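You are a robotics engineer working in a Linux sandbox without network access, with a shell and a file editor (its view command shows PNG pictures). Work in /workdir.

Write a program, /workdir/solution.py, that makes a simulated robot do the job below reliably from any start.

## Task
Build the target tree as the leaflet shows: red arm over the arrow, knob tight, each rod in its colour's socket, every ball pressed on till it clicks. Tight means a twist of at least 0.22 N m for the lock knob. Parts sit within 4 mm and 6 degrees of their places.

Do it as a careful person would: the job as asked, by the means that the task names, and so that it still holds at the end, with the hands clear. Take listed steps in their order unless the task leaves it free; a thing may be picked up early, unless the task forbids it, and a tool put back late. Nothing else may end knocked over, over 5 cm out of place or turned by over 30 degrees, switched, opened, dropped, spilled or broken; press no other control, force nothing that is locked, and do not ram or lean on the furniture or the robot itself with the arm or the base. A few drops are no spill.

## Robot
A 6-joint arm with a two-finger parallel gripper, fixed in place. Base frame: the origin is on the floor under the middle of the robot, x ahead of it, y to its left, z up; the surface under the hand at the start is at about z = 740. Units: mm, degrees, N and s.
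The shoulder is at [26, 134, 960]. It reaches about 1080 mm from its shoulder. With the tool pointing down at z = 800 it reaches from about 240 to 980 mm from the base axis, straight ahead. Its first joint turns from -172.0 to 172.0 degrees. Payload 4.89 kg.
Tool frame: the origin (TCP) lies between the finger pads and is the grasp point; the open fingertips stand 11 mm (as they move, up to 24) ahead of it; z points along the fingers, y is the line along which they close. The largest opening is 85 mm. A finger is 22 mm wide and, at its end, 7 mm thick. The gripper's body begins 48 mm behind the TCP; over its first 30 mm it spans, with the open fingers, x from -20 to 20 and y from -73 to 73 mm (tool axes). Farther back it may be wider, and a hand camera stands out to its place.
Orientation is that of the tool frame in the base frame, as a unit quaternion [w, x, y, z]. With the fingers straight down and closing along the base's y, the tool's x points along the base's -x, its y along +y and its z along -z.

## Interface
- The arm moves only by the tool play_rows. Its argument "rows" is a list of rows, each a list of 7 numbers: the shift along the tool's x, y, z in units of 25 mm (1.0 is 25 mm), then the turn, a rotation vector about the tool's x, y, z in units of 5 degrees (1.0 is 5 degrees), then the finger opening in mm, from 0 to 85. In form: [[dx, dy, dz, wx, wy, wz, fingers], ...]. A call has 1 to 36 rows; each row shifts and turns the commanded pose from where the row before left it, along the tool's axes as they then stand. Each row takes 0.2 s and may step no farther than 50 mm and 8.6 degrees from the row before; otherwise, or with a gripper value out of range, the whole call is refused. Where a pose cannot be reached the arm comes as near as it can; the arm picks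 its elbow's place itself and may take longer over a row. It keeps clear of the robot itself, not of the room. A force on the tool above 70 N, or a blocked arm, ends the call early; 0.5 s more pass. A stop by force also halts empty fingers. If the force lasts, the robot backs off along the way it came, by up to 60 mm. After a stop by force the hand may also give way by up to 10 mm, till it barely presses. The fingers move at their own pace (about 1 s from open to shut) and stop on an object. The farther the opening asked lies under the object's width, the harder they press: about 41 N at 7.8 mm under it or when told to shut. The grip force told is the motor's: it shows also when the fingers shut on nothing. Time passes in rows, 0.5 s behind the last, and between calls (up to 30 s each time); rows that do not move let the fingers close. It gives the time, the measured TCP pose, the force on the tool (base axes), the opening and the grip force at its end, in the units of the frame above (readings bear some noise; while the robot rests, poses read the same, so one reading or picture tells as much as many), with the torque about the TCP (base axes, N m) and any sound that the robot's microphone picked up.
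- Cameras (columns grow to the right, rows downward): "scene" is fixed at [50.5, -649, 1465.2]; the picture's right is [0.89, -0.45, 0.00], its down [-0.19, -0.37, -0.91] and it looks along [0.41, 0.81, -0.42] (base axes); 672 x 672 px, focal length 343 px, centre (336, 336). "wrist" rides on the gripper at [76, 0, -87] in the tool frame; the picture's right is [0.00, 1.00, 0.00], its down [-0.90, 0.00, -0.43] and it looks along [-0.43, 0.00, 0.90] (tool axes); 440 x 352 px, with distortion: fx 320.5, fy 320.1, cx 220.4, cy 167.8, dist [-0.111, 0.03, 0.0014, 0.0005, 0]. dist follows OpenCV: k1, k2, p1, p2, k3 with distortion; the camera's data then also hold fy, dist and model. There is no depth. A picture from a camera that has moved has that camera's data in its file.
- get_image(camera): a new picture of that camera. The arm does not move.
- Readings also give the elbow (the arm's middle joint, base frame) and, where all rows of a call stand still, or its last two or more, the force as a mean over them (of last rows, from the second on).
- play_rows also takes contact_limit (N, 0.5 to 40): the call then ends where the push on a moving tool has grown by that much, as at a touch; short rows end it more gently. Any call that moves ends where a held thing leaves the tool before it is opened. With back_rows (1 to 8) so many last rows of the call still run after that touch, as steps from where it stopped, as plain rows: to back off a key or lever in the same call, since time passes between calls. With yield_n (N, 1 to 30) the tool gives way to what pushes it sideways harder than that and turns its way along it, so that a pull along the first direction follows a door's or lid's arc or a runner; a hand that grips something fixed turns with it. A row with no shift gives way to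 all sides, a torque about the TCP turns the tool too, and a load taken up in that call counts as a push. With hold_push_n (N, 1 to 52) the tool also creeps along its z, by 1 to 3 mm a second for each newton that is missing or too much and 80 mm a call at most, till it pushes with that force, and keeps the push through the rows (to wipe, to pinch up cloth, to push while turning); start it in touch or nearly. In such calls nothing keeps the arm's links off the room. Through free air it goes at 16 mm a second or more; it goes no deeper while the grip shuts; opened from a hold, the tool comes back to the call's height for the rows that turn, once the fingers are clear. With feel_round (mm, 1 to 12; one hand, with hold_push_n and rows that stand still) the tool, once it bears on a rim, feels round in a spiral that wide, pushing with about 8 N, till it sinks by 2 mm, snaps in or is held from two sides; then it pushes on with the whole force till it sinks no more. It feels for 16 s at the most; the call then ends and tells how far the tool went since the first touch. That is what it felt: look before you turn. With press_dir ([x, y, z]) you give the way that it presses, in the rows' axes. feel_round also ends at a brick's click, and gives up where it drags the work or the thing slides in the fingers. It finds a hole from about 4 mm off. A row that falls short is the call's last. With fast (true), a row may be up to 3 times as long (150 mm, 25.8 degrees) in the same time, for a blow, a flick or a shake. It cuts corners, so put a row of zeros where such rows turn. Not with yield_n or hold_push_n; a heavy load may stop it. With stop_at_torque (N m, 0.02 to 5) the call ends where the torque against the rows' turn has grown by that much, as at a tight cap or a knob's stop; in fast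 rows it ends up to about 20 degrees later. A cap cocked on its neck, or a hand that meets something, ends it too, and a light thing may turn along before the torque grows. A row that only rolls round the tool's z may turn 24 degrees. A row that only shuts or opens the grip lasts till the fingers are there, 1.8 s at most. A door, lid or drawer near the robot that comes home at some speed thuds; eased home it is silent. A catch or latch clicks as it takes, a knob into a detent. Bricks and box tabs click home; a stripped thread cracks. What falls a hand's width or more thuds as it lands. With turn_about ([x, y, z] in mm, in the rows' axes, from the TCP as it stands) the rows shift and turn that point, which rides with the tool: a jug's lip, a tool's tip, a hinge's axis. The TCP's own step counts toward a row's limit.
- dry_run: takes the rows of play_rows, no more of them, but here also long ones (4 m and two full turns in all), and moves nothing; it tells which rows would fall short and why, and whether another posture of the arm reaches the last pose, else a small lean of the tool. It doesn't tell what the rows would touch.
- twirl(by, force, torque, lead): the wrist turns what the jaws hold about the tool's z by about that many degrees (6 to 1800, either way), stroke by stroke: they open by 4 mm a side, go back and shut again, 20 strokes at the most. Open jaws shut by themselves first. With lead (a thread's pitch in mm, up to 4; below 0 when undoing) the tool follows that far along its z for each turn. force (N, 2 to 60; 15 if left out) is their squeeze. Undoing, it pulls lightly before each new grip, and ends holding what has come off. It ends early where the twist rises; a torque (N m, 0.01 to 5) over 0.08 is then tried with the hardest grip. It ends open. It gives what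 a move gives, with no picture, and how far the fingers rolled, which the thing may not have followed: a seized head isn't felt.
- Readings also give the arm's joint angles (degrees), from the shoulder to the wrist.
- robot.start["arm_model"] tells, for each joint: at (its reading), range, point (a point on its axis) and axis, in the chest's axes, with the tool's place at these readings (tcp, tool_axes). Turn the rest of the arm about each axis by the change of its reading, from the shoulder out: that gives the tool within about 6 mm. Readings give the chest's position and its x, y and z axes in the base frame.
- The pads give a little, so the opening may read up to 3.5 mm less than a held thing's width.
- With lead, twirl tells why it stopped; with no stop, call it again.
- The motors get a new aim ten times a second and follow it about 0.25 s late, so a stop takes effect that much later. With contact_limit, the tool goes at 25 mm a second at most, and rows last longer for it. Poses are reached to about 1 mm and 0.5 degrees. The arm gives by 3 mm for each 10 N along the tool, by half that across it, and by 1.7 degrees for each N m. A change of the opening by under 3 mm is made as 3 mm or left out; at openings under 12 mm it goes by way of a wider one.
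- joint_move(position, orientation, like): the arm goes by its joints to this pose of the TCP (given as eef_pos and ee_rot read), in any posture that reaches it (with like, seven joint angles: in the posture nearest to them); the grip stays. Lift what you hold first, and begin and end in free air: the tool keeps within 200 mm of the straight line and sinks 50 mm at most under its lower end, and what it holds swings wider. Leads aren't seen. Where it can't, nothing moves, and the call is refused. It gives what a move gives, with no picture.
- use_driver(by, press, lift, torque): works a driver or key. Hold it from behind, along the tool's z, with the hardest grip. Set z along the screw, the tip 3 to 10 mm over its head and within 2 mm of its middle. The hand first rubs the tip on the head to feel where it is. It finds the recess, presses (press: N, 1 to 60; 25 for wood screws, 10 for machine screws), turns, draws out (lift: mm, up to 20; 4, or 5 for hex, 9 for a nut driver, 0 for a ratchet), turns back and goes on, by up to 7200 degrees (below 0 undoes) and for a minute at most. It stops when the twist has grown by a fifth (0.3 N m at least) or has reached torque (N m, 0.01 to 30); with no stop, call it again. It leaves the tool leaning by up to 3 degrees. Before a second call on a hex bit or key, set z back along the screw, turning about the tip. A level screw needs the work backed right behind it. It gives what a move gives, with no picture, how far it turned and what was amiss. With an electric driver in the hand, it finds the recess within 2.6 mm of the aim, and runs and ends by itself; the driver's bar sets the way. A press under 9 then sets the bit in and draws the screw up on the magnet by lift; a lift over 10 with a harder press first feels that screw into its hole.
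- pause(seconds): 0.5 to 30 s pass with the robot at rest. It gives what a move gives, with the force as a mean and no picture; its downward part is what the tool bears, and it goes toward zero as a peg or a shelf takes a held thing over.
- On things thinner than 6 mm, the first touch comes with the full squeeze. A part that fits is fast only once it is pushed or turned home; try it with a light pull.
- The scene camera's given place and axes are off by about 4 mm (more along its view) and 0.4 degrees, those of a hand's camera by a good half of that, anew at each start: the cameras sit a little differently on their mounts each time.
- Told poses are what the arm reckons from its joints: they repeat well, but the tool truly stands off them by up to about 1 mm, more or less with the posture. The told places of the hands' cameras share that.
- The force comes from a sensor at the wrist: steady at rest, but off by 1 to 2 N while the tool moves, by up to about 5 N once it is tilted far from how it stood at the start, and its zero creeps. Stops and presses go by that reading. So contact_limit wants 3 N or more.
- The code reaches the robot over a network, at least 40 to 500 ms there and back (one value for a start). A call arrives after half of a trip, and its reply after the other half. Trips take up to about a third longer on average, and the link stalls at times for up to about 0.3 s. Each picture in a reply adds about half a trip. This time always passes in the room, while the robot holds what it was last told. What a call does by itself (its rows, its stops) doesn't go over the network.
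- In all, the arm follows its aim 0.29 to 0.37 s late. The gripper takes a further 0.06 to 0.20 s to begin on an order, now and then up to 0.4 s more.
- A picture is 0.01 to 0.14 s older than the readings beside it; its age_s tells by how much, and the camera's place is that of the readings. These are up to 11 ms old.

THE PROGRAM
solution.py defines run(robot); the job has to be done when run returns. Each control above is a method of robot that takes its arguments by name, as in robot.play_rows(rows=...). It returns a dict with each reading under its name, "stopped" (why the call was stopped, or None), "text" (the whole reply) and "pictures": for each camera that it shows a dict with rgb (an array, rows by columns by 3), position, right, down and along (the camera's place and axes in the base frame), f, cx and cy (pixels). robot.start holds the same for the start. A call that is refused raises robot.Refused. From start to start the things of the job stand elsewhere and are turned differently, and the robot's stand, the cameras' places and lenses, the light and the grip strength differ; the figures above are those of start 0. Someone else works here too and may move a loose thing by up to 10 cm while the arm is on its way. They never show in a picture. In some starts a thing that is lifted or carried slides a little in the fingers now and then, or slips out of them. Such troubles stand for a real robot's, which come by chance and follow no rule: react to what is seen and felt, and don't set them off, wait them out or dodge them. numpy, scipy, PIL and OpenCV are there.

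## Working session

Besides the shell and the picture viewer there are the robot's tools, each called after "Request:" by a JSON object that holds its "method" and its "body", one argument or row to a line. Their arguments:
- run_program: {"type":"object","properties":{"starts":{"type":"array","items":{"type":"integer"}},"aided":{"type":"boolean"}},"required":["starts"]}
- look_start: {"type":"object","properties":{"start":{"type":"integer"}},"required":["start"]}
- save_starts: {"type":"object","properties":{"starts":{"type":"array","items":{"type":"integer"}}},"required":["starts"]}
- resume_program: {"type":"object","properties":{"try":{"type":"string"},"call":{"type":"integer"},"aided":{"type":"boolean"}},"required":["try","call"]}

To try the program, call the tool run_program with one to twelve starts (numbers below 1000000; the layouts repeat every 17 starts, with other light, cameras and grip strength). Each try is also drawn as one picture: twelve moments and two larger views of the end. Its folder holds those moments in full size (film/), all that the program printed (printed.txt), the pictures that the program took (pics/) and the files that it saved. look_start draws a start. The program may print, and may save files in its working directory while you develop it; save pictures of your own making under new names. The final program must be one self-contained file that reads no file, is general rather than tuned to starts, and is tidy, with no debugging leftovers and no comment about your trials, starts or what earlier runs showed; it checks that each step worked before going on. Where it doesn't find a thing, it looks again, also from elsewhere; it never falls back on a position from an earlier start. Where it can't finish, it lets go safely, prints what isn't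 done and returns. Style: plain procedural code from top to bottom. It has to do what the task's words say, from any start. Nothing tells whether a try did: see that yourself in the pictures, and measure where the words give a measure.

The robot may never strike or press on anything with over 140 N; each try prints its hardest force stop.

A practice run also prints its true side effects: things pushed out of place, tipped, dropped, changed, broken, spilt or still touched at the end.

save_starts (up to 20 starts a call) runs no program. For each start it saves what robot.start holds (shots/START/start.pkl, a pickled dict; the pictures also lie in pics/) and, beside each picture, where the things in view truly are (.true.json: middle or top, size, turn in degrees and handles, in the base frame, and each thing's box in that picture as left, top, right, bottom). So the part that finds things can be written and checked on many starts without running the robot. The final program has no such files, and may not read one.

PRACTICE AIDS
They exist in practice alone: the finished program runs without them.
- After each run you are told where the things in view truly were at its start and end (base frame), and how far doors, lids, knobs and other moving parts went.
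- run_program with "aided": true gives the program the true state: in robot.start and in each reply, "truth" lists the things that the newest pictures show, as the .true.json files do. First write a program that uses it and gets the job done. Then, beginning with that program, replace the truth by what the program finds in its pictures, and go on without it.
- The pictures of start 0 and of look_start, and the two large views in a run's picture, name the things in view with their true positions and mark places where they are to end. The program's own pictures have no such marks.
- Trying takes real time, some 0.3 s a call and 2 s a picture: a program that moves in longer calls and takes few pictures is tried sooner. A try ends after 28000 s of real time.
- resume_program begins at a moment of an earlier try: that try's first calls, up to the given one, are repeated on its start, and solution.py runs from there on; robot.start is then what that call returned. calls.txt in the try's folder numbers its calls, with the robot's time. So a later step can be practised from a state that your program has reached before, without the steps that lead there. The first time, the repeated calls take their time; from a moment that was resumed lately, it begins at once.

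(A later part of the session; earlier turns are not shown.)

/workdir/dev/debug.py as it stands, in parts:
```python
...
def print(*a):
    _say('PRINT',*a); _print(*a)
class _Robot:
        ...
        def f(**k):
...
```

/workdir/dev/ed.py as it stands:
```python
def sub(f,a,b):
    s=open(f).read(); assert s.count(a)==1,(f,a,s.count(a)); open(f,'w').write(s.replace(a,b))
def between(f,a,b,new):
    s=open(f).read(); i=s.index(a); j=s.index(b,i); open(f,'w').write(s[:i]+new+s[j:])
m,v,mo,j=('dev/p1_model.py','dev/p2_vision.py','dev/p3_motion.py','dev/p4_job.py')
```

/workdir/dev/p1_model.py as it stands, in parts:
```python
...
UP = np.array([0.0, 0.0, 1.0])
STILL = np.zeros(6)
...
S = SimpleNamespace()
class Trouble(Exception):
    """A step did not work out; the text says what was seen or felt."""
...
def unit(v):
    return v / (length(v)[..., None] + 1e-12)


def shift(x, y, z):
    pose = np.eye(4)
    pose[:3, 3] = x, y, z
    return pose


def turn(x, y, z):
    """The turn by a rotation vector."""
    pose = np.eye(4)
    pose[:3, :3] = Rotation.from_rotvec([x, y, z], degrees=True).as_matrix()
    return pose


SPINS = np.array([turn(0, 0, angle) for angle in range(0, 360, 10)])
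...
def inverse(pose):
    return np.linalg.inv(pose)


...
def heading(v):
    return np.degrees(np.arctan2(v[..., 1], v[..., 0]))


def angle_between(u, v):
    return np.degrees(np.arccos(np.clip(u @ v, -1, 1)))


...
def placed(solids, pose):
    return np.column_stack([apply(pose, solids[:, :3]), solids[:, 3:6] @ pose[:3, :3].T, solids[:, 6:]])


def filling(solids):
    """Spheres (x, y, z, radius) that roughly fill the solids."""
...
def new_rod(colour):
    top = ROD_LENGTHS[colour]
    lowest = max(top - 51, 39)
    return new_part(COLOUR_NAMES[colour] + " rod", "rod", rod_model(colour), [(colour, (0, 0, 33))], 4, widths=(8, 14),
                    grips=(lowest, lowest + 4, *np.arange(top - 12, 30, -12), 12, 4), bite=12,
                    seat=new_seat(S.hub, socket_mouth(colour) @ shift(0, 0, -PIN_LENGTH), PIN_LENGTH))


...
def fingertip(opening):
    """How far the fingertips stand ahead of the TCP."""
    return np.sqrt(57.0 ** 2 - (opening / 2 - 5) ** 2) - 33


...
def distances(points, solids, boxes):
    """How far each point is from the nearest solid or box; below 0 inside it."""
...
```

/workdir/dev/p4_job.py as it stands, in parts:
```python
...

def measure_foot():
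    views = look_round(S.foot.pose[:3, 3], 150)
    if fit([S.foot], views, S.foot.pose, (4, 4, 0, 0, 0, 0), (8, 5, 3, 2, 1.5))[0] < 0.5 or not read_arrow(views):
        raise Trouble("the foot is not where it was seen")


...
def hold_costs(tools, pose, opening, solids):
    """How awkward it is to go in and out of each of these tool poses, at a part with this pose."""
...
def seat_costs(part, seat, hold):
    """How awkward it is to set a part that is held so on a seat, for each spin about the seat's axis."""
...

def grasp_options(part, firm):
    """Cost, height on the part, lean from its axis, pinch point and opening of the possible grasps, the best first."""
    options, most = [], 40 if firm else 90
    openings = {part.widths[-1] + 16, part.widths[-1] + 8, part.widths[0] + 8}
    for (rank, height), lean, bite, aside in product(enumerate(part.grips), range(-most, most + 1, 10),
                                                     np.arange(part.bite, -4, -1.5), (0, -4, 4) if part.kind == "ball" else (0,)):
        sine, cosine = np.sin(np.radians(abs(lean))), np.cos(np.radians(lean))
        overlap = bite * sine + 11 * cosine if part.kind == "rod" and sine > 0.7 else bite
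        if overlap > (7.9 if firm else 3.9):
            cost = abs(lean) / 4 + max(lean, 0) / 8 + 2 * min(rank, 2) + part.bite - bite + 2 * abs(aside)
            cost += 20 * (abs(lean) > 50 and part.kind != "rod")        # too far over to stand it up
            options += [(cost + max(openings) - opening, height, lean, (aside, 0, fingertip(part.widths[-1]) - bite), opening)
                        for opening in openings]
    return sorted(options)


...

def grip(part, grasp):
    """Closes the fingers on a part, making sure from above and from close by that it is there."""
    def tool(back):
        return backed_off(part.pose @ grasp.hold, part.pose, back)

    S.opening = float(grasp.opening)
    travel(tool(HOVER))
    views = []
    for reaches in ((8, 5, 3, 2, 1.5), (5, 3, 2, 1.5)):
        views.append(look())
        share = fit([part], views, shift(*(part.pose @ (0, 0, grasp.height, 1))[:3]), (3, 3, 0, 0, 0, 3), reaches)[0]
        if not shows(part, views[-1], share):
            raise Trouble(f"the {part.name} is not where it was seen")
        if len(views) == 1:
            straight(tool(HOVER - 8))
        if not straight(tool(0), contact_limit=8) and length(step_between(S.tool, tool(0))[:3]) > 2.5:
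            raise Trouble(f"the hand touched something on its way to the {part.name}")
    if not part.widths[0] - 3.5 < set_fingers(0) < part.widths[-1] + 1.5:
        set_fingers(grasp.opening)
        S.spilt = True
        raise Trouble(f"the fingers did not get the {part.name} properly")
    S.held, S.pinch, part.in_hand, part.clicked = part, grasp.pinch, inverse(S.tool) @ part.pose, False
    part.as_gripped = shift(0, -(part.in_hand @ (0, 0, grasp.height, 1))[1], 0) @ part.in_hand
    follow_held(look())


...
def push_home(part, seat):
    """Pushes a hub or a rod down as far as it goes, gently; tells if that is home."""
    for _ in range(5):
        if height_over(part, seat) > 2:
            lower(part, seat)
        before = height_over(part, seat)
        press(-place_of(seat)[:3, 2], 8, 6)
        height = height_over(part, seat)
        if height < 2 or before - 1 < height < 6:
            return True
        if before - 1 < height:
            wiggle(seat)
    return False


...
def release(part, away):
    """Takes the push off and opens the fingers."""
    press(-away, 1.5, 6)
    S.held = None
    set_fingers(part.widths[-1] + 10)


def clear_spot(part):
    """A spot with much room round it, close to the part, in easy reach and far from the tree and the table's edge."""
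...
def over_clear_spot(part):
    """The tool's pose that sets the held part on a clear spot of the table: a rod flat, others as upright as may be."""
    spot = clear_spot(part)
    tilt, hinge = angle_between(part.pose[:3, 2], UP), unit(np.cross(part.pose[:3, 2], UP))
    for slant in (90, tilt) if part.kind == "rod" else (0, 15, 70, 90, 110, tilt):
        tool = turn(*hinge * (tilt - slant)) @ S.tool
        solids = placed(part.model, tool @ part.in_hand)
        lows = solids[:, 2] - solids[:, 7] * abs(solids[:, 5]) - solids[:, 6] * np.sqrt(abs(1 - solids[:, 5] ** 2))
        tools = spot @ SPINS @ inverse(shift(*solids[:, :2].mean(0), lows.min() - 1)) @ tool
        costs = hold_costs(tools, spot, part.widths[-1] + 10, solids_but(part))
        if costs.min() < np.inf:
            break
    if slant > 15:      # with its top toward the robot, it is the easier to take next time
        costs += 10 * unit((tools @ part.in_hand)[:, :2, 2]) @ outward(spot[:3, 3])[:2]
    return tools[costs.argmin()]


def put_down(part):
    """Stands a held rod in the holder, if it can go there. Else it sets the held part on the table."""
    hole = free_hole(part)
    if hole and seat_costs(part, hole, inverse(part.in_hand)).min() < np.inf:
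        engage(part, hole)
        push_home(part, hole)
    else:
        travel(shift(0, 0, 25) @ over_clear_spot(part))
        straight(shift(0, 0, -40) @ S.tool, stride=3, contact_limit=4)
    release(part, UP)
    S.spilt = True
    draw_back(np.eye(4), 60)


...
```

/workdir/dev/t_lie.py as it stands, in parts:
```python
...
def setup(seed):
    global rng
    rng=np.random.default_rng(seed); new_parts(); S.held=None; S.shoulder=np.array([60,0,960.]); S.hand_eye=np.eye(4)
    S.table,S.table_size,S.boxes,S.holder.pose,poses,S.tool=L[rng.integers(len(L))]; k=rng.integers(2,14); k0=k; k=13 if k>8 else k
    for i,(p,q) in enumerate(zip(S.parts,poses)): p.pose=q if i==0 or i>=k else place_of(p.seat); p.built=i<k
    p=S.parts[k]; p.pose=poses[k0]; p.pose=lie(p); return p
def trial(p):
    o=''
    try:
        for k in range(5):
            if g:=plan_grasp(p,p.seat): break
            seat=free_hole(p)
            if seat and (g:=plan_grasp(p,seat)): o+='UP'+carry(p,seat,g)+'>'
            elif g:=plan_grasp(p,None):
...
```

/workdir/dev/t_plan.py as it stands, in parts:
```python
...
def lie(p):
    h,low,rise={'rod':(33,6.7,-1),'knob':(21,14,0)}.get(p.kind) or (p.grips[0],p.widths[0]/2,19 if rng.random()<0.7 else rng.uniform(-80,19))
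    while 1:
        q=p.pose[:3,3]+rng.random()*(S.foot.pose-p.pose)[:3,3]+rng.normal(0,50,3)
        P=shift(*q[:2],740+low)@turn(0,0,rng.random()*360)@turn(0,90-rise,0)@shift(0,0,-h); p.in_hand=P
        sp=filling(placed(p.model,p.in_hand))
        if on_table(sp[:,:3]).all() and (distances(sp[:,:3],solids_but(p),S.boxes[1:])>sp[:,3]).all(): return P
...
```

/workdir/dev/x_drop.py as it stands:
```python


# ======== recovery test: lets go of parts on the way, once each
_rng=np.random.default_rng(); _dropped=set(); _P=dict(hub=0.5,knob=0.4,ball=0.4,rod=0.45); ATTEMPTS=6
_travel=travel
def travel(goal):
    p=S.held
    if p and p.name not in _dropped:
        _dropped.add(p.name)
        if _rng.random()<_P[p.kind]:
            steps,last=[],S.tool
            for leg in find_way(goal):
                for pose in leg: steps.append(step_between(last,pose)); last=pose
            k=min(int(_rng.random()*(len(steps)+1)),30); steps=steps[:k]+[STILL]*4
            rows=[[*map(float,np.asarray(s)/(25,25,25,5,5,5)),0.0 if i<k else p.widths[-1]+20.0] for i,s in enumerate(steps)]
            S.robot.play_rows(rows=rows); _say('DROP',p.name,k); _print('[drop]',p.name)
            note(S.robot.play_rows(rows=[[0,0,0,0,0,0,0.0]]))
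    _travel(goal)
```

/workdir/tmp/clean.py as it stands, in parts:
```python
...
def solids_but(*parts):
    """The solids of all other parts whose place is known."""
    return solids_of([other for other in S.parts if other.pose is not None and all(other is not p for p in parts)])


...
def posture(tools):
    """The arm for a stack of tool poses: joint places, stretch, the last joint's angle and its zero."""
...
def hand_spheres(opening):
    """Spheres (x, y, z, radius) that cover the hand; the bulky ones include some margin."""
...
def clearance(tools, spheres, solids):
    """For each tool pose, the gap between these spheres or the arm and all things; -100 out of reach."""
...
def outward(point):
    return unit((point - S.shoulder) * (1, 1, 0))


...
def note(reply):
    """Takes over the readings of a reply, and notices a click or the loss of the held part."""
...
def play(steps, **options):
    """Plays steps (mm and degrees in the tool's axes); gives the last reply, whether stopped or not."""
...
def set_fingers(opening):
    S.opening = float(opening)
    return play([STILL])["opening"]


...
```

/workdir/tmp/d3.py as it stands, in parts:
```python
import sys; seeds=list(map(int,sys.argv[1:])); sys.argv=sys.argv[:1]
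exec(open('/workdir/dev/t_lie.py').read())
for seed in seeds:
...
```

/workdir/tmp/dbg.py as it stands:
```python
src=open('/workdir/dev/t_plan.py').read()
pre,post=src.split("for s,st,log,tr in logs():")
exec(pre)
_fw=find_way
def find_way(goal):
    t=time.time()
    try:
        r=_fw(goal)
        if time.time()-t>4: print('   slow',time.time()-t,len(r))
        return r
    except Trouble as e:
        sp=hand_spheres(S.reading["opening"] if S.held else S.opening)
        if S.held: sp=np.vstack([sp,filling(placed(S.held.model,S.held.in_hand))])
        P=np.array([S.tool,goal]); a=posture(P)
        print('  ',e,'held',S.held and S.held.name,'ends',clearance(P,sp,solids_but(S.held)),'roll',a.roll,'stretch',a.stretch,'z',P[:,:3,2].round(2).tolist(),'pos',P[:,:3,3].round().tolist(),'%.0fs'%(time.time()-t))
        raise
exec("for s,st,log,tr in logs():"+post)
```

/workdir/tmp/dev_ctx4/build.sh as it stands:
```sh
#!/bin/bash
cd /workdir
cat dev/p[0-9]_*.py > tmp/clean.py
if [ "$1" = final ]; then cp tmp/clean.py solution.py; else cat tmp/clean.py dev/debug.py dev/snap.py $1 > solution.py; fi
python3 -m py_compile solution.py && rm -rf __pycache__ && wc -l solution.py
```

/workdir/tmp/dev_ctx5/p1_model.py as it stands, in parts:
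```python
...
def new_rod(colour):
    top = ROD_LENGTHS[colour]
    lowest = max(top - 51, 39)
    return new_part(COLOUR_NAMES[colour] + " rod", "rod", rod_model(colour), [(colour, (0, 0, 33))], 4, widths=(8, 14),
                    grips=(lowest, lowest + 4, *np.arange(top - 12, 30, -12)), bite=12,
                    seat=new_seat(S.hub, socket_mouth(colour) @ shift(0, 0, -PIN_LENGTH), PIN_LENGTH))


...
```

View /workdir/tmp/m.png

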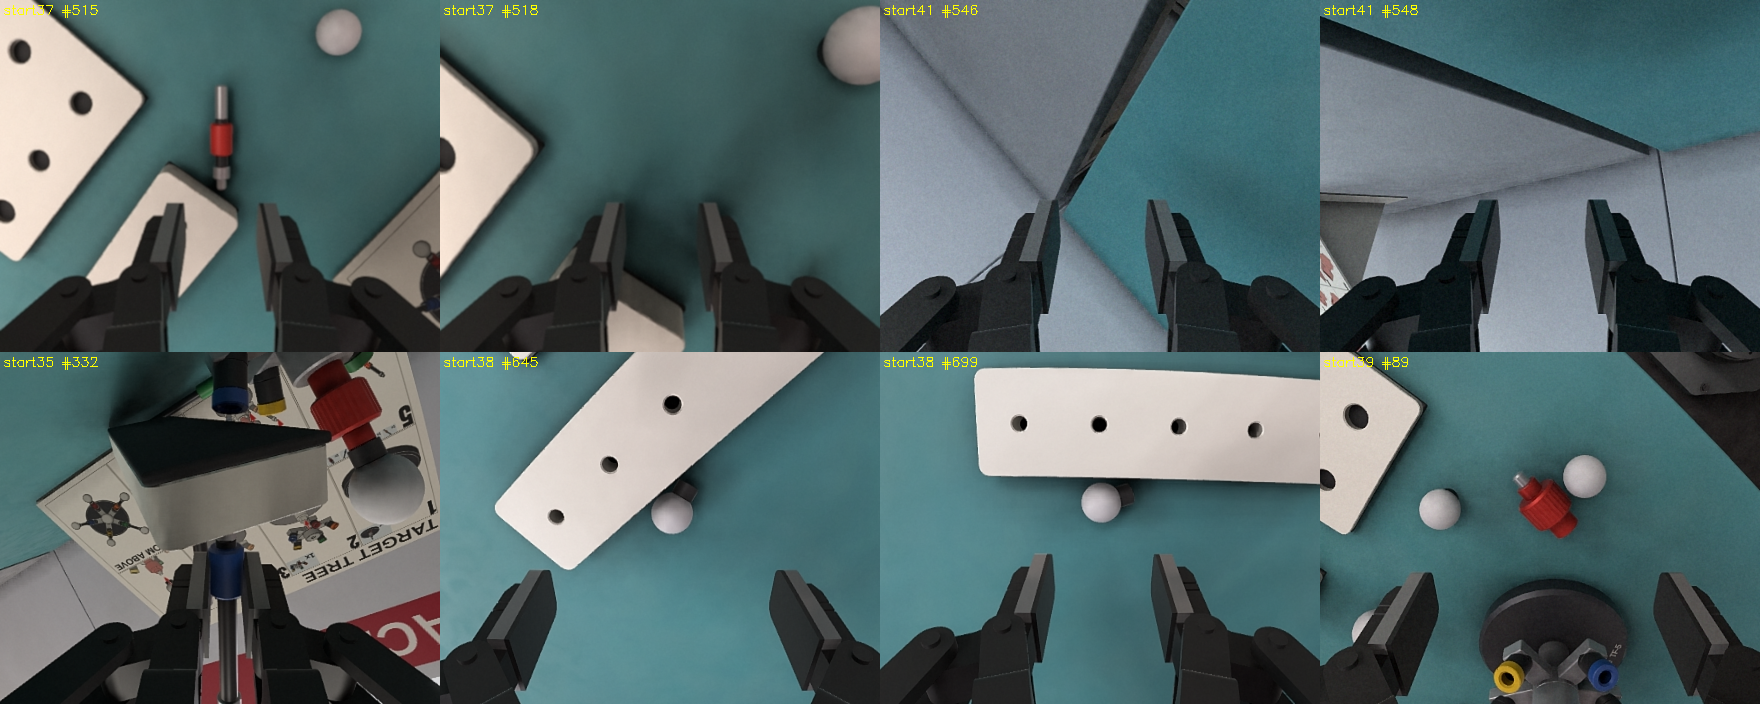

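```bash
cd /workdir; cat > tmp/e.py <<'EOF'
exec(open('dev/ed.py').read())
sub(m,'*np.arange(top - 12, 30, -12), 12, 4), bite=12','*np.arange(top - 12, 30, -12)), bite=12')
between(j,'def grasp_options(','def grip(','''def grasp_options(part, seat):
    """Cost, height on the part, lean from its axis, pinch point and opening of the grasps for a seat, the best first."""
    rod, firm = part.kind == "rod", seat is part.seat and part.kind != "rod"
    heights, usual = part.grips, part.widths[-1] + 16
    openings = {usual, part.widths[-1] + 8, part.widths[0] + 8}
    if seat is None and rod:        # just to move it, a rod may be taken by its pin, and other parts by their ends
        heights += (12, 4)
    elif seat is None:
        openings.add(usual + 14)
    options = []
    for (rank, height), lean, bite, aside in product(enumerate(heights), range(-40, 41, 10) if firm else range(-90, 91, 10),
                                                     np.arange(part.bite, -4, -1.5), (0, -4, 4) if part.kind == "ball" else (0,)):
        sine, cosine = np.sin(np.radians(abs(lean))), np.cos(np.radians(lean))
        overlap = bite * sine + 11 * cosine if rod and sine > 0.7 else bite
        if overlap > (7.9 if firm else 3.9):
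            cost = abs(lean) / 4 + max(lean, 0) / 8 + 2 * min(rank, 2) + part.bite - bite + 2 * abs(aside)
            pinch = aside, 0, fingertip(part.widths[-1]) - bite
            options += [(cost + abs(opening - usual), height, lean, pinch, opening) for opening in openings]
    return sorted(options)


def plan_grasp(part, seat):
    """The grasp, if there is any, that best suits both picking the part up and setting it on a seat (or on none)."""
    best, grasp, frame, axis = np.inf, None, part.pose, part.pose[:3, 2]
    any_side = seat is None and part.kind in ("ball", "knob")
    if any_side:
        frame = shift(*(frame @ (0, 0, part.grips[0], 1))[:3] - part.grips[0] * UP)
    elif part is not S.hub:
        frame = frame @ turn(0, 0, heading(frame[2, :2]))       # with its y level
    for cost, height, lean, pinch, opening in grasp_options(part, seat):
        if cost >= best:
            break
        hold = shift(0, 0, height) @ turn(180, 0, 0) @ turn(0, lean, 0) @ inverse(shift(*pinch))
        tools = frame @ SPINS @ hold
        costs = cost + hold_costs(tools, part.pose, opening, solids_but())
        if any_side:        # best across its axis and from its top, so that it can be stood up
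            costs += 100 * abs(tools[:, :3, 1] @ axis) + angle_between(tools[:, :3, 2], -axis) + 20 * (abs(lean) > 50)
        if seat and costs.min() < best:
            costs += seat_costs(part, seat, hold) if seat is S.hub.seat else seat_costs(part, seat, hold).min()
        if costs.min() < best:
            best, hold = costs.min(), inverse(part.pose) @ tools[costs.argmin()]
            grasp = SimpleNamespace(hold=hold, height=height, pinch=pinch, opening=opening,
                                    widest=opening - 3 if any_side else part.widths[-1] + 1.5)
    return grasp


''')
sub(j,'set_fingers(0) < part.widths[-1] + 1.5:','set_fingers(0) < grasp.widest:')
sub(j,'''    S.held = None
    set_fingers(part.widths[-1] + 10)''','''    S.held = None
    set_fingers(max(part.widths[-1], S.reading["opening"]) + 10)''')
between(j,'    spot = clear_spot(part)\n','        solids = placed(part.model, tool @','''    spot, slant = clear_spot(part), 90 * (part.kind == "rod")
    pitches = [turn(180, 0, 0) @ turn(0, angle, 0) for angle in range(-80, 81, 5)]
    for tool in sorted(pitches, key=lambda tool: abs(angle_between((tool @ part.in_hand)[:3, 2], UP) - slant)):
''')
between(j,'    if slant > 15:','def put_down(','''    toward_robot = -(tools @ part.in_hand)[:, :3, 2] @ outward(spot[:3, 3])      # its top, for the next grasp
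    return tools[(costs - 10 * toward_robot).argmin()]


''')
sub(j,'''        measure_foot()
    for other in S.parts:
''','''        measure_foot()
    if again % 3 == 2:      # what was taken for the part may be something else
        part.pose = None
    for other in S.parts:
''')
sub('dev/x_drop.py',"            note(S.robot.play_rows(rows=[[0,0,0,0,0,0,0.0]]))\n","            S.held,p.pose,S.spilt,S.opening=None,None,True,p.widths[-1]+20.0; play([STILL]); raise Trouble('dropped')\n")
sub('dev/t_lie.py',"p.pose=lie(p); return p","""p.pose=lie(p)
    if seed>=1000:
        d=turn(0,0,rng.random()*360)[:3,0] if p.kind=='ball' else unit(np.cross(p.pose[:3,2],UP)); sp=filling(placed(p.model,p.pose))
        for k in range(200):
            q=sp[:,:3]+k*d
            if (distances(q,solids_but(p),S.boxes[1:])<sp[:,3]+1).any(): p.pose=shift(*k*d)@p.pose; return p
        return setup(seed+100000)
    return p""")
EOF
python3 tmp/e.py
export OMP_NUM_THREADS=1; (timeout 570 python3 dev/t_lie.py 1000 1040 > tmp/o0.txt 2>&1 &  timeout 570 python3 dev/t_lie.py 1040 1080 > tmp/o1.txt 2>&1; wait); cat tmp/o0.txt tmp/o1.txt | cut -c1-220
```

```text
1004 orange rod NONE[leaf 1 bh 177 rh 64 parts 73 reach 880 dir 95] 30s
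1016 green rod NONE[leaf 135 bh 124 rh 0 parts 142 reach 861 dir -61] 41s
1023 orange rod NONE[leaf 169 bh 41 rh 0 parts 95 reach 889 dir 121] 31s
1029 ball for the green rod NONE[leaf 1 bh 231 rh 124 parts 73 reach 887 dir -47] 5s
1030 green rod NONE[leaf 0 bh 213 rh 106 parts 71 reach 803 dir 107] 42s
1031 ball for the green rod there is no room for the hand where it should go 12s
6 of 40
1042 orange rod NONE[leaf 93 bh 86 rh 55 parts 1 reach 791 dir 176] 29s
1060 ball for the green rod there is no room for the hand where it should go 7s
1065 ball for the green rod NONE[leaf 60 bh 204 rh 165 parts 1 reach 823 dir 123] 6s
1066 orange rod NONE[leaf 198 bh 195 rh 186 parts 0 reach 626 dir -152] 31s
1072 red rod NONE[leaf 137 bh 79 rh 45 parts 1 reach 747 dir 152] 23s
1077 ball for the green rod there is no room for the hand where it should go 6s
6 of 40
```

```bash
cd /workdir; cat > tmp/d2.py <<'EOF'
import sys; sys.argv=sys.argv[:1]
exec(open('/workdir/dev/t_lie.py').read())
_fw=find_way
def find_way(goal):
    try: return _fw(goal)
    except Trouble as e:
        import traceback; print([f.name for f in traceback.extract_stack()][-3:], 'held',bool(S.held), goal[:3,3], goal[:3,2], posture(goal[None]).stretch, posture(goal[None]).roll, posture(goal[None]).reachable, clearance(goal[None],hand_spheres(25),solids_but(S.held)))
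        raise
for seed in (1031,1060,1077):
    p=setup(seed); print(p.pose[:3,3],p.pose[:3,2]); print(trial(p))
EOF
OMP_NUM_THREADS=1 python3 tmp/d2.py
```

```text
[736.55 260.21 757.36] [-0.22  0.94 -0.25]
['<module>', 'trial', 'find_way'] held True [429.16 550.16 784.18] [-0.98 -0.   -0.17] [788.85] [-173.63] [False] [-100.]
(False, 'there is no room for the hand where it should go')
[745.83 359.26 746.15] [-0.39  0.86  0.33]
['<module>', 'trial', 'find_way'] held True [317.47 609.21 780.24] [ 0.98 -0.   -0.17] [580.14] [-146.12] [False] [-100.]
(False, 'there is no room for the hand where it should go')
[847.41 315.04 746.15] [ 0.69 -0.64  0.33]
['<module>', 'trial', 'find_way'] held True [373.43 613.75 784.18] [-0.98 -0.   -0.17] [793.14] [-172.08] [False] [-100.]
(False, 'there is no room for the hand where it should go')
```

```bash
cd /workdir; cat > tmp/e.py <<'EOF'
exec(open('dev/ed.py').read())
sub(j,'''        costs = cost + hold_costs(tools, part.pose, opening, solids_but())
''','''        closing = shift(0, 0, max(fingertip(part.widths[-1]) - fingertip(opening) - 1, 0))      # the tips come forward
        costs = cost + hold_costs(tools @ closing, part.pose, opening, solids_but())
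''')
EOF
python3 tmp/e.py
export OMP_NUM_THREADS=1; (timeout 570 python3 dev/t_lie.py s 1031 1060 1077 1029 1065 21 55 82 105 113 112 > tmp/o0.txt 2>&1 &  timeout 560 python3 tmp/dbg.py 0 > tmp/o1.txt 2>&1; wait); cat tmp/o0.txt | cut -c1-220;  cut -c1-200 tmp/o1.txt | grep  "[A-Z]\|^ "; wc -l tmp/o1.txt; sed -n '/^def take/,/^# ---/p' dev/p4_job.py | head -20; dev/build.sh dev/x_drop.py
```

```text
1031 ball for the green rod MOVE104-90(l100)>-40,b9,c0 13s
1060 ball for the green rod MOVE71-66(l-38)>40,b9,c2 8s
1077 ball for the green rod MOVE71-71(l9)>-20,b9,c0 8s
1029 ball for the green rod NONE[leaf 1 bh 231 rh 124 parts 73 reach 887 dir -47] 5s
1065 ball for the green rod NONE[leaf 60 bh 204 rh 165 parts 1 reach 823 dir 123] 6s
21 ball for the green rod MOVE71-36(l-81)>-10,b15,c0 12s
55 ball for the green rod MOVE148-44(l-92)>0,b14,c0 12s
82 ball for the green rod MOVE148-117(l-162)>MOVE117-17(l77)>0,b15,c0 24s
105 ball for the green rod MOVE160-74(l-118)>30,b9,c0 10s
113 lock knob MOVE90-60(l90)>-10,b8,c1 3s
112 large ball MOVE91-38(l81)>-0,b20,c0 11s
2 of 11
15 tmp/o1.txt
def take(part):
    """Gets the part into the hand, fit for mounting. One that lies badly for that is first stood up, or moved."""
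    for _ in range(4):
        if S.spilt and not examine(part, (part.pose @ (*part.marks[0][1], 1))[:3]):
            raise Trouble(f"the {part.name} is not where it was seen")
        if grasp := plan_grasp(part, part.seat):
            pick(part, grasp)
            return
        hole = free_hole(part)
        if not (grasp := hole and plan_grasp(part, hole) or plan_grasp(part, None)):
            break
        pick(part, grasp)
        put_down(part)
    raise Trouble(f"the {part.name} cannot be gripped where it is")


# ---------------------------------------------------------------- setting down
1533 solution.py
```

```bash
cd /workdir; sed -i 's/    for _ in range(4):\n        if S.spilt/X/' dev/p4_job.py; python3 - <<'EOF'
exec(open('dev/ed.py').read())
sub(j,'    for _ in range(4):\n        if S.spilt','    for _ in range(5):\n        if S.spilt')
EOF
sed -i 's/_P=dict(hub=0.5,knob=0.4,ball=0.4,rod=0.45)/_P=dict(hub=0.6,knob=0.7,ball=0.4,rod=0.3)/' dev/x_drop.py; dev/build.sh dev/x_drop.py
```

```text
1533 solution.py
```

Request:
{"method": "run_program", "body": {
  "starts": [42,43,44,45,46,47,48,49,50],
  "aided": true
}}

```text
start 42: the program ran to its end; ended at 1884 s after 787 calls; force stops 0; side effects: none; picture: runs/018_start42/film.png
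truly, at the start (base frame, mm): target tree foot middle [534.0, 497.0, 784.0], turned -49.0 degrees; five-arm hub middle [347.0, 640.0, 757.0], turned -169.0 degrees; red target rod middle [735.0, 340.0, 778.0], turned -48.0 degrees; blue target rod middle [826.0, 240.0, 800.0], turned -48.0 degrees; yellow target rod middle [705.0, 373.0, 785.0], turned -48.0 degrees; green target rod middle [765.0, 306.0, 808.0], turned -48.0 degrees; orange target rod middle [795.0, 273.0, 793.0], turned -48.0 degrees; lock knob middle [497.0, 613.0, 764.0], turned -88.0 degrees; target ball middle [800.0, 124.0, 756.0], turned -125.0 degrees; target ball middle [519.0, 343.0, 756.0], turned 74.0 degrees; target ball middle [692.0, 97.0, 756.0], turned 126.0 degrees; target ball middle [421.0, 411.0, 756.0], turned 159.0 degrees; large target ball middle [689.0, 468.0, 761.0], turned -142.0 degrees
truly, at the end (base frame, mm): target tree foot middle [534.0, 497.0, 784.0], turned -49.0 degrees; five-arm hub middle [530.0, 494.0, 802.0], turned -50.0 degrees; red target rod middle [491.0, 461.0, 827.0], turned 48.0 degrees; blue target rod middle [560.0, 435.0, 846.0], turned -13.0 degrees; yellow target rod middle [594.0, 502.0, 833.0], turned -26.0 degrees; green target rod middle [551.0, 566.0, 853.0], turned -9.0 degrees; orange target rod middle [480.0, 531.0, 840.0], turned -7.0 degrees; lock knob middle [534.0, 497.0, 841.0], turned -8.0 degrees; target ball middle [456.0, 546.0, 890.0], turned 15.0 degrees; target ball middle [618.0, 503.0, 877.0], turned 168.0 degrees; target ball middle [572.0, 406.0, 903.0], turned 129.0 degrees; target ball middle [559.0, 601.0, 916.0], turned 131.0 degrees; target ball middle [475.0, 447.0, 864.0], turned 149.0 degrees; large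 target ball middle [534.0, 497.0, 878.0], turned -134.0 degrees; target tree leaflet middle [752.0, 668.0, 873.0], turned -37.0 degrees; ball holder middle [658.0, 262.0, 745.0], turned -45.0 degrees
[drop] hub
dropped
[drop] large ball
dropped
[drop] green rod
dropped
[drop] red rod
dropped
[slid] red rod [-1.3  0.1  2.  -0.  -5.2 -0.1]
the red rod slipped out of the fingers
[drop] ball for the red rod
dropped
[drop] ball for the yellow rod
dropped
[drop] ball for the orange rod
dropped
[drop] ball for the blue rod
dropped
[slid] ball for the blue rod [-0.8 -0.   1.2 -0.  -7.9 -0.1]
built 13 of 13; sim 1884 s, real 2053 s, calls 787

start 43: the program ran to its end; ended at 1759 s after 658 calls; force stops 0; side effects: none; picture: runs/018_start43/film.png
truly, at the start (base frame, mm): target tree foot middle [571.0, 364.0, 784.0], turned 148.0 degrees; five-arm hub middle [504.0, 551.0, 757.0], turned -52.0 degrees; red target rod middle [821.0, 298.0, 778.0], turned -41.0 degrees; blue target rod middle [924.0, 210.0, 800.0], turned -41.0 degrees; yellow target rod middle [787.0, 327.0, 785.0], turned -41.0 degrees; green target rod middle [855.0, 269.0, 808.0], turned -41.0 degrees; orange target rod middle [889.0, 239.0, 793.0], turned -41.0 degrees; lock knob middle [438.0, 448.0, 764.0], turned 64.0 degrees; target ball middle [662.0, 421.0, 756.0], turned 91.0 degrees; target ball middle [847.0, 118.0, 756.0], turned -68.0 degrees; target ball middle [657.0, 298.0, 756.0], turned 24.0 degrees; target ball middle [695.0, 486.0, 756.0], turned 140.0 degrees; target ball middle [596.0, 229.0, 756.0], turned -46.0 degrees; large target ball middle [844.0, 7.0, 761.0], turned 142.0 degrees
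truly, at the end (base frame, mm): target tree foot middle [571.0, 364.0, 784.0], turned 148.0 degrees; five-arm hub middle [573.0, 368.0, 802.0], turned 149.0 degrees; blue target rod middle [527.0, 415.0, 846.0], turned 0.0 degrees; green target rod middle [577.0, 293.0, 853.0], turned -37.0 degrees; orange target rod middle [633.0, 349.0, 840.0], turned -46.0 degrees; lock knob middle [571.0, 364.0, 841.0], turned 145.0 degrees; target ball middle [493.0, 331.0, 877.0], turned 3.0 degrees; target ball middle [711.0, 170.0, 761.0], turned -40.0 degrees; target ball middle [723.0, 262.0, 766.0], turned 1.0 degrees; target ball middle [660.0, 343.0, 890.0], turned 155.0 degrees; target ball middle [611.0, 430.0, 864.0], turned -45.0 degrees; large target ball middle [571.0, 364.0, 878.0], turned 179.0 degrees; rod holder middle [855.0, 269.0, 752.0], turned -41.0 degrees; ball holder middle [728.0, 191.0, 745.0], turned -45.0 degrees; target tree leaflet middle [772.0, 669.0, 873.0], turned -51.0 degrees
[drop] red rod
dropped
there is no room to set the red rod down as it is held
[slid] red rod [ 1.2  0.1 11.  -0.   0.2 -0.1]
[slid] red rod [-3.3 -0.  -6.  -0.1  4.9  1.6]
[drop] ball for the orange rod
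dropped
[drop] ball for the blue rod
dropped
the ball for the blue rod is not where it was seen
the ball for the blue rod is not to be seen
the ball for the blue rod is not where it was seen
the ball for the blue rod is not where it was seen
the ball for the blue rod is not to be seen
Not done: ball for the blue rod, ball for the green rod
built 11 of 13; sim 1758 s, real 1905 s, calls 658

start 44: the program ran to its end; ended at 1946 s after 828 calls; force stops 0; side effects: none; picture: runs/018_start44/film.png
truly, at the start (base frame, mm): target tree foot middle [539.0, 332.0, 784.0], turned 134.0 degrees; five-arm hub middle [456.0, 524.0, 757.0], turned 151.0 degrees; red target rod middle [808.0, 330.0, 778.0], turned -41.0 degrees; blue target rod middle [910.0, 241.0, 800.0], turned -41.0 degrees; yellow target rod middle [774.0, 360.0, 785.0], turned -41.0 degrees; green target rod middle [842.0, 301.0, 808.0], turned -41.0 degrees; orange target rod middle [876.0, 271.0, 793.0], turned -41.0 degrees; lock knob middle [547.0, 463.0, 764.0], turned 22.0 degrees; target ball middle [749.0, 41.0, 756.0], turned 109.0 degrees; target ball middle [873.0, 106.0, 756.0], turned -19.0 degrees; target ball middle [1011.0, 229.0, 756.0], turned 48.0 degrees; target ball middle [607.0, 267.0, 756.0], turned 18.0 degrees; target ball middle [646.0, 293.0, 756.0], turned -43.0 degrees; large target ball middle [671.0, 381.0, 761.0], turned -53.0 degrees; ball holder middle [728.0, 191.0, 745.0], turned -45.0 degrees
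truly, at the end (base frame, mm): target tree foot middle [539.0, 332.0, 784.0], turned 134.0 degrees; five-arm hub middle [542.0, 336.0, 802.0], turned 138.0 degrees; red target rod middle [577.0, 374.0, 827.0], turned -26.0 degrees; blue target rod middle [506.0, 391.0, 846.0], turned 2.0 degrees; yellow target rod middle [480.0, 320.0, 833.0], turned -34.0 degrees; green target rod middle [531.0, 262.0, 853.0], turned -46.0 degrees; orange target rod middle [597.0, 306.0, 840.0], turned -68.0 degrees; lock knob middle [539.0, 332.0, 841.0], turned 101.0 degrees; target ball middle [491.0, 419.0, 903.0], turned 172.0 degrees; target ball middle [622.0, 295.0, 890.0], turned -12.0 degrees; target ball middle [893.0, 228.0, 780.0], turned 31.0 degrees; target ball middle [591.0, 389.0, 864.0], turned -53.0 degrees; target ball middle [456.0, 315.0, 877.0], turned -127.0 degrees; large target ball middle [539.0, 332.0, 878.0], turned -56.0 degrees; rod holder middle [842.0, 301.0, 752.0], turned -41.0 degrees; target tree leaflet middle [886.0, 517.0, 873.0], turned -36.0 degrees
the hub is not where it was seen
[drop] hub
dropped
[drop] lock knob
dropped
[drop] orange rod
dropped
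[drop] ball for the blue rod
dropped
the ball for the green rod is not to be seen
the ball for the green rod is not where it was seen
the ball for the green rod is not to be seen
the ball for the green rod is not to be seen
the ball for the green rod is not to be seen
the ball for the green rod is not to be seen
Not done: ball for the green rod
built 12 of 13; sim 1946 s, real 2018 s, calls 828

start 45: the program ran to its end; ended at 1224 s after 431 calls; force stops 0; side effects: none; picture: runs/018_start45/film.png
truly, at the start (base frame, mm): target tree foot middle [543.0, 376.0, 784.0], turned 82.0 degrees; five-arm hub middle [416.0, 502.0, 757.0], turned -26.0 degrees; red target rod middle [818.0, 278.0, 778.0], turned -42.0 degrees; blue target rod middle [918.0, 188.0, 800.0], turned -42.0 degrees; yellow target rod middle [785.0, 308.0, 785.0], turned -42.0 degrees; green target rod middle [852.0, 248.0, 808.0], turned -42.0 degrees; orange target rod middle [885.0, 218.0, 793.0], turned -42.0 degrees; lock knob middle [531.0, 533.0, 764.0], turned 92.0 degrees; target ball middle [717.0, 377.0, 756.0], turned -134.0 degrees; target ball middle [610.0, 149.0, 756.0], turned 68.0 degrees; target ball middle [743.0, 47.0, 756.0], turned -52.0 degrees; target ball middle [980.0, 404.0, 756.0], turned -105.0 degrees; large target ball middle [620.0, 273.0, 761.0], turned -56.0 degrees
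truly, at the end (base frame, mm): target tree foot middle [543.0, 376.0, 784.0], turned 82.0 degrees; five-arm hub middle [548.0, 376.0, 802.0], turned 82.0 degrees; red target rod middle [818.0, 278.0, 778.0], turned -42.0 degrees; blue target rod middle [918.0, 188.0, 800.0], turned -42.0 degrees; yellow target rod middle [785.0, 308.0, 785.0], turned -42.0 degrees; green target rod middle [852.0, 248.0, 808.0], turned -42.0 degrees; orange target rod middle [885.0, 218.0, 793.0], turned -42.0 degrees; lock knob middle [543.0, 376.0, 841.0], turned 167.0 degrees; target ball middle [717.0, 377.0, 756.0], turned -134.0 degrees; target ball middle [610.0, 149.0, 756.0], turned 68.0 degrees; target ball middle [743.0, 47.0, 756.0], turned -52.0 degrees; target ball middle [980.0, 404.0, 756.0], turned -105.0 degrees; large target ball middle [571.0, 346.0, 777.0], turned 85.0 degrees; ball holder middle [728.0, 191.0, 745.0], turned -45.0 degrees; rod holder middle [852.0, 248.0, 752.0], turned -42.0 degrees
[drop] hub
dropped
the lock knob is not where it was seen
[drop] lock knob
dropped
[drop] large ball
dropped
the large ball is not where it was seen
the large ball is not to be seen
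the large ball is not to be seen
the large ball is not to be seen
the large ball is not to be seen
Not done: large ball, green rod, blue rod, orange rod, yellow rod, red rod, ball for the red rod, ball for the yellow rod, ball for the orange rod, ball for the blue rod, ball for the green rod
built 2 of 13; sim 1224 s, real 1229 s, calls 431

start 46: the program ran to its end; ended at 371 s after 191 calls; force stops 0; side effects: tt knob on the floor; picture: runs/018_start46/film.png
truly, at the start (base frame, mm): target tree foot middle [615.0, 466.0, 784.0], turned 62.0 degrees; five-arm hub middle [456.0, 380.0, 757.0], turned -89.0 degrees; red target rod middle [774.0, 329.0, 778.0], turned -45.0 degrees; blue target rod middle [870.0, 234.0, 800.0], turned -45.0 degrees; yellow target rod middle [742.0, 361.0, 785.0], turned -45.0 degrees; green target rod middle [806.0, 297.0, 808.0], turned -45.0 degrees; orange target rod middle [838.0, 265.0, 793.0], turned -45.0 degrees; lock knob middle [514.0, 275.0, 764.0], turned -32.0 degrees; target ball middle [787.0, 89.0, 756.0], turned -107.0 degrees; target ball middle [766.0, 253.0, 756.0], turned -142.0 degrees; target ball middle [812.0, 178.0, 756.0], turned -90.0 degrees; target ball middle [683.0, 112.0, 756.0], turned -127.0 degrees; target ball middle [578.0, 215.0, 756.0], turned -175.0 degrees; large target ball middle [949.0, 251.0, 761.0], turned 12.0 degrees
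truly, at the end (base frame, mm): target tree foot middle [615.0, 466.0, 784.0], turned 62.0 degrees; five-arm hub middle [619.0, 464.0, 802.0], turned 63.0 degrees; red target rod middle [774.0, 329.0, 778.0], turned -45.0 degrees; blue target rod middle [870.0, 234.0, 800.0], turned -45.0 degrees; yellow target rod middle [742.0, 361.0, 785.0], turned -45.0 degrees; green target rod middle [806.0, 297.0, 808.0], turned -45.0 degrees; orange target rod middle [838.0, 265.0, 793.0], turned -45.0 degrees; target ball middle [787.0, 89.0, 756.0], turned -107.0 degrees; target ball middle [766.0, 253.0, 756.0], turned -142.0 degrees; target ball middle [812.0, 178.0, 756.0], turned -90.0 degrees; target ball middle [683.0, 112.0, 756.0], turned -127.0 degrees; target ball middle [578.0, 215.0, 756.0], turned -175.0 degrees; large target ball middle [949.0, 251.0, 761.0], turned 12.0 degrees; ball holder middle [693.0, 226.0, 745.0], turned -45.0 degrees; target tree leaflet middle [836.0, 611.0, 873.0], turned -57.0 degrees; rod holder middle [806.0, 297.0, 752.0], turned -45.0 degrees
[drop] lock knob
dropped
the lock knob is not to be seen
the lock knob is not to be seen
the lock knob is not to be seen
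the lock knob is not to be seen
the lock knob is not to be seen
Not done: lock knob, large ball, green rod, blue rod, orange rod, yellow rod, red rod, ball for the red rod, ball for the yellow rod, ball for the orange rod, ball for the blue rod, ball for the green rod
built 1 of 13; sim 371 s, real 438 s, calls 191

start 47: the program ran to its end; ended at 1697 s after 667 calls; force stops 0; side effects: none; picture: runs/018_start47/film.png
truly, at the start (base frame, mm): target tree foot middle [493.0, 399.0, 784.0], turned -139.0 degrees; five-arm hub middle [377.0, 564.0, 757.0], turned 121.0 degrees; red target rod middle [802.0, 312.0, 778.0], turned -47.0 degrees; blue target rod middle [895.0, 214.0, 800.0], turned -47.0 degrees; yellow target rod middle [771.0, 345.0, 785.0], turned -47.0 degrees; green target rod middle [833.0, 280.0, 808.0], turned -47.0 degrees; orange target rod middle [864.0, 247.0, 793.0], turned -47.0 degrees; lock knob middle [561.0, 575.0, 764.0], turned 107.0 degrees; target ball middle [556.0, 496.0, 756.0], turned 97.0 degrees; target ball middle [877.0, 89.0, 756.0], turned -38.0 degrees; target ball middle [928.0, 74.0, 756.0], turned -44.0 degrees; target ball middle [692.0, 313.0, 756.0], turned 71.0 degrees; target ball middle [729.0, 38.0, 756.0], turned 14.0 degrees; large target ball middle [629.0, 338.0, 761.0], turned -150.0 degrees
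truly, at the end (base frame, mm): target tree foot middle [493.0, 399.0, 784.0], turned -139.0 degrees; five-arm hub middle [490.0, 402.0, 802.0], turned -140.0 degrees; red target rod middle [541.0, 450.0, 747.0], turned 27.0 degrees; blue target rod middle [430.0, 374.0, 846.0], turned -8.0 degrees; yellow target rod middle [497.0, 339.0, 833.0], turned -27.0 degrees; green target rod middle [562.0, 381.0, 853.0], turned 10.0 degrees; orange target rod middle [527.0, 453.0, 840.0], turned -13.0 degrees; lock knob middle [493.0, 399.0, 841.0], turned -8.0 degrees; target ball middle [556.0, 496.0, 756.0], turned 97.0 degrees; target ball middle [690.0, 333.0, 751.0], turned 43.0 degrees; large target ball middle [493.0, 399.0, 878.0], turned -140.0 degrees; target tree leaflet middle [797.0, 592.0, 873.0], turned -38.0 degrees; ball holder middle [728.0, 191.0, 745.0], turned -45.0 degrees; rod holder middle [833.0, 280.0, 752.0], turned -47.0 degrees
[drop] hub
dropped
[drop] lock knob
dropped
[slid] lock knob [-0.  -0.1  1.7 -0.   0.9 -6.5]
the lock knob slipped out of the fingers
[slid] lock knob [-0.5 -0.1  0.7 -0.1  2.6 -6.1]
[drop] green rod
dropped
no clear way was found for the hand
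[drop] yellow rod
dropped
[slid] yellow rod [ 1.5 -0.4  2.4  0.1  0.5 -0.8]
[slid] yellow rod [-0.4 -0.2  1.1  0.  -3.6  0.5]
[drop] red rod
dropped
the red rod cannot be gripped where it is
the red rod cannot be gripped where it is
the red rod cannot be gripped where it is
the red rod cannot be gripped where it is
the red rod cannot be gripped where it is
Not done: red rod, ball for the red rod, ball for the yellow rod, ball for the orange rod, ball for the blue rod, ball for the green rod
built 7 of 13; sim 1697 s, real 1806 s, calls 667

start 48: the program ran to its end; ended at 1984 s after 830 calls; force stops 0; side effects: none; picture: runs/018_start48/film.png
truly, at the start (base frame, mm): target tree foot middle [619.0, 513.0, 784.0], turned 64.0 degrees; five-arm hub middle [392.0, 585.0, 757.0], turned 21.0 degrees; red target rod middle [869.0, 290.0, 778.0], turned -50.0 degrees; blue target rod middle [956.0, 187.0, 800.0], turned -50.0 degrees; yellow target rod middle [840.0, 324.0, 785.0], turned -50.0 degrees; green target rod middle [898.0, 255.0, 808.0], turned -50.0 degrees; orange target rod middle [927.0, 221.0, 793.0], turned -50.0 degrees; lock knob middle [647.0, 371.0, 764.0], turned -20.0 degrees; target ball middle [697.0, 152.0, 756.0], turned 35.0 degrees; target ball middle [771.0, 340.0, 756.0], turned 80.0 degrees; target ball middle [685.0, 415.0, 756.0], turned -28.0 degrees; target ball middle [688.0, 300.0, 756.0], turned -48.0 degrees; target ball middle [514.0, 432.0, 756.0], turned 123.0 degrees; large target ball middle [1042.0, 304.0, 761.0], turned -66.0 degrees; ball holder middle [799.0, 191.0, 745.0], turned -45.0 degrees
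truly, at the end (base frame, mm): target tree foot middle [618.0, 515.0, 784.0], turned 62.0 degrees; five-arm hub middle [622.0, 513.0, 802.0], turned 61.0 degrees; red target rod middle [747.0, 588.0, 747.0], turned -80.0 degrees; blue target rod middle [667.0, 561.0, 846.0], turned 55.0 degrees; yellow target rod middle [593.0, 570.0, 833.0], turned -1.0 degrees; green target rod middle [548.0, 506.0, 853.0], turned -16.0 degrees; orange target rod middle [606.0, 453.0, 840.0], turned -17.0 degrees; lock knob middle [618.0, 515.0, 841.0], turned 80.0 degrees; target ball middle [697.0, 152.0, 756.0], turned 35.0 degrees; target ball middle [771.0, 340.0, 756.0], turned 80.0 degrees; target ball middle [685.0, 415.0, 756.0], turned -28.0 degrees; target ball middle [688.0, 300.0, 756.0], turned -48.0 degrees; target ball middle [514.0, 432.0, 756.0], turned 123.0 degrees; large target ball middle [618.0, 515.0, 878.0], turned 105.0 degrees; target tree leaflet middle [896.0, 636.0, 873.0], turned -55.0 degrees; rod holder middle [897.0, 256.0, 752.0], turned -50.0 degrees
the hub slipped out of the fingers
[drop] hub
dropped
[drop] large ball
dropped
the blue rod is not where it was seen
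the blue rod is not where it was seen
[drop] blue rod
dropped
[slid] blue rod [-5.8 -0.   7.   0.  -2.5  0. ]
[slid] blue rod [ 0.4 -0.2 -0.8  0.   2.  -0.6]
[drop] yellow rod
dropped
[slid] yellow rod [ 2.9 -0.8  2.7 -0.1 -8.8 -0.9]
[slid] yellow rod [-1.6  0.2  0.1 -0.  -4.9  0.5]
the yellow rod did not go home
[drop] red rod
dropped
the red rod cannot be gripped where it is
the red rod cannot be gripped where it is
the red rod cannot be gripped where it is
the red rod cannot be gripped where it is
the red rod cannot be gripped where it is
Not done: red rod, ball for the red rod, ball for the yellow rod, ball for the orange rod, ball for the blue rod, ball for the green rod
built 7 of 13; sim 1984 s, real 2159 s, calls 830

start 49: the program ran to its end; ended at 829 s after 335 calls; force stops 0; side effects: none; picture: runs/018_start49/film.png
truly, at the start (base frame, mm): target tree foot middle [687.0, 422.0, 784.0], turned 78.0 degrees; five-arm hub middle [451.0, 411.0, 757.0], turned -102.0 degrees; red target rod middle [812.0, 254.0, 778.0], turned -45.0 degrees; blue target rod middle [907.0, 158.0, 800.0], turned -45.0 degrees; yellow target rod middle [781.0, 286.0, 785.0], turned -45.0 degrees; green target rod middle [844.0, 222.0, 808.0], turned -45.0 degrees; orange target rod middle [875.0, 190.0, 793.0], turned -45.0 degrees; lock knob middle [495.0, 524.0, 764.0], turned 116.0 degrees; target ball middle [950.0, 336.0, 756.0], turned -16.0 degrees; target ball middle [589.0, 188.0, 756.0], turned 61.0 degrees; target ball middle [579.0, 277.0, 756.0], turned 58.0 degrees; target ball middle [876.0, 372.0, 756.0], turned -74.0 degrees; target ball middle [830.0, 13.0, 756.0], turned -86.0 degrees; large target ball middle [779.0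, 41.0, 761.0], turned 19.0 degrees
truly, at the end (base frame, mm): target tree foot middle [687.0, 422.0, 784.0], turned 78.0 degrees; five-arm hub middle [692.0, 421.0, 802.0], turned 77.0 degrees; red target rod middle [812.0, 254.0, 778.0], turned -45.0 degrees; blue target rod middle [907.0, 158.0, 800.0], turned -45.0 degrees; yellow target rod middle [781.0, 286.0, 785.0], turned -45.0 degrees; green target rod middle [844.0, 222.0, 808.0], turned -45.0 degrees; orange target rod middle [875.0, 190.0, 793.0], turned -45.0 degrees; lock knob middle [687.0, 422.0, 841.0], turned -150.0 degrees; target ball middle [950.0, 336.0, 756.0], turned -16.0 degrees; target ball middle [589.0, 188.0, 756.0], turned 61.0 degrees; target ball middle [579.0, 277.0, 756.0], turned 58.0 degrees; target ball middle [876.0, 372.0, 756.0], turned -74.0 degrees; target ball middle [830.0, 13.0, 756.0], turned -86.0 degrees; large target ball middle [683.0, 433.0, 879.0], turned 54.0 degrees; rod holder middle [844.0, 222.0, 752.0], turned -45.0 degrees; ball holder middle [689.0, 186.0, 745.0], turned -43.0 degrees
[drop] lock knob
dropped
[drop] large ball
dropped
the large ball is not where it was seen
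the large ball is not to be seen
the large ball is not where it was seen
the large ball is not to be seen
the large ball is not to be seen
Not done: large ball, green rod, blue rod, orange rod, yellow rod, red rod, ball for the red rod, ball for the yellow rod, ball for the orange rod, ball for the blue rod, ball for the green rod
built 2 of 13; sim 829 s, real 877 s, calls 335

start 50: the program ran to its end; ended at 443 s after 199 calls; force stops 0; side effects: none; picture: runs/018_start50/film.png
truly, at the start (base frame, mm): target tree foot middle [389.0, 409.0, 784.0], turned -59.0 degrees; five-arm hub middle [445.0, 568.0, 757.0], turned -143.0 degrees; red target rod middle [707.0, 312.0, 778.0], turned -40.0 degrees; blue target rod middle [810.0, 225.0, 800.0], turned -40.0 degrees; yellow target rod middle [673.0, 341.0, 785.0], turned -40.0 degrees; green target rod middle [742.0, 283.0, 808.0], turned -40.0 degrees; orange target rod middle [776.0, 254.0, 793.0], turned -40.0 degrees; lock knob middle [561.0, 394.0, 764.0], turned 1.0 degrees; target ball middle [589.0, 470.0, 756.0], turned -130.0 degrees; target ball middle [728.0, 79.0, 756.0], turned 152.0 degrees; target ball middle [491.0, 307.0, 756.0], turned 89.0 degrees; target ball middle [556.0, 279.0, 756.0], turned 144.0 degrees; large target ball middle [709.0, 462.0, 761.0], turned -113.0 degrees
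truly, at the end (base frame, mm): target tree foot middle [389.0, 409.0, 784.0], turned -59.0 degrees; five-arm hub middle [392.0, 591.0, 757.0], turned 96.0 degrees; red target rod middle [707.0, 312.0, 778.0], turned -40.0 degrees; blue target rod middle [810.0, 225.0, 800.0], turned -40.0 degrees; yellow target rod middle [673.0, 341.0, 785.0], turned -40.0 degrees; green target rod middle [742.0, 283.0, 808.0], turned -40.0 degrees; orange target rod middle [776.0, 254.0, 793.0], turned -40.0 degrees; lock knob middle [561.0, 394.0, 764.0], turned 1.0 degrees; target ball middle [589.0, 470.0, 756.0], turned -130.0 degrees; target ball middle [728.0, 79.0, 756.0], turned 152.0 degrees; target ball middle [491.0, 307.0, 756.0], turned 89.0 degrees; target ball middle [556.0, 279.0, 756.0], turned 144.0 degrees; large target ball middle [709.0, 462.0, 761.0], turned -113.0 degrees; target tree leaflet middle [766.0, 609.0, 873.0], turned -43.0 degrees
[drop] hub
dropped
the hub is not to be seen
the hub is not to be seen
the hub is not to be seen
the hub is not to be seen
the hub is not to be seen
Not done: hub, lock knob, large ball, green rod, blue rod, orange rod, yellow rod, red rod, ball for the red rod, ball for the yellow rod, ball for the orange rod, ball for the blue rod, ball for the green rod
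built 0 of 13; sim 443 s, real 516 s, calls 199
```

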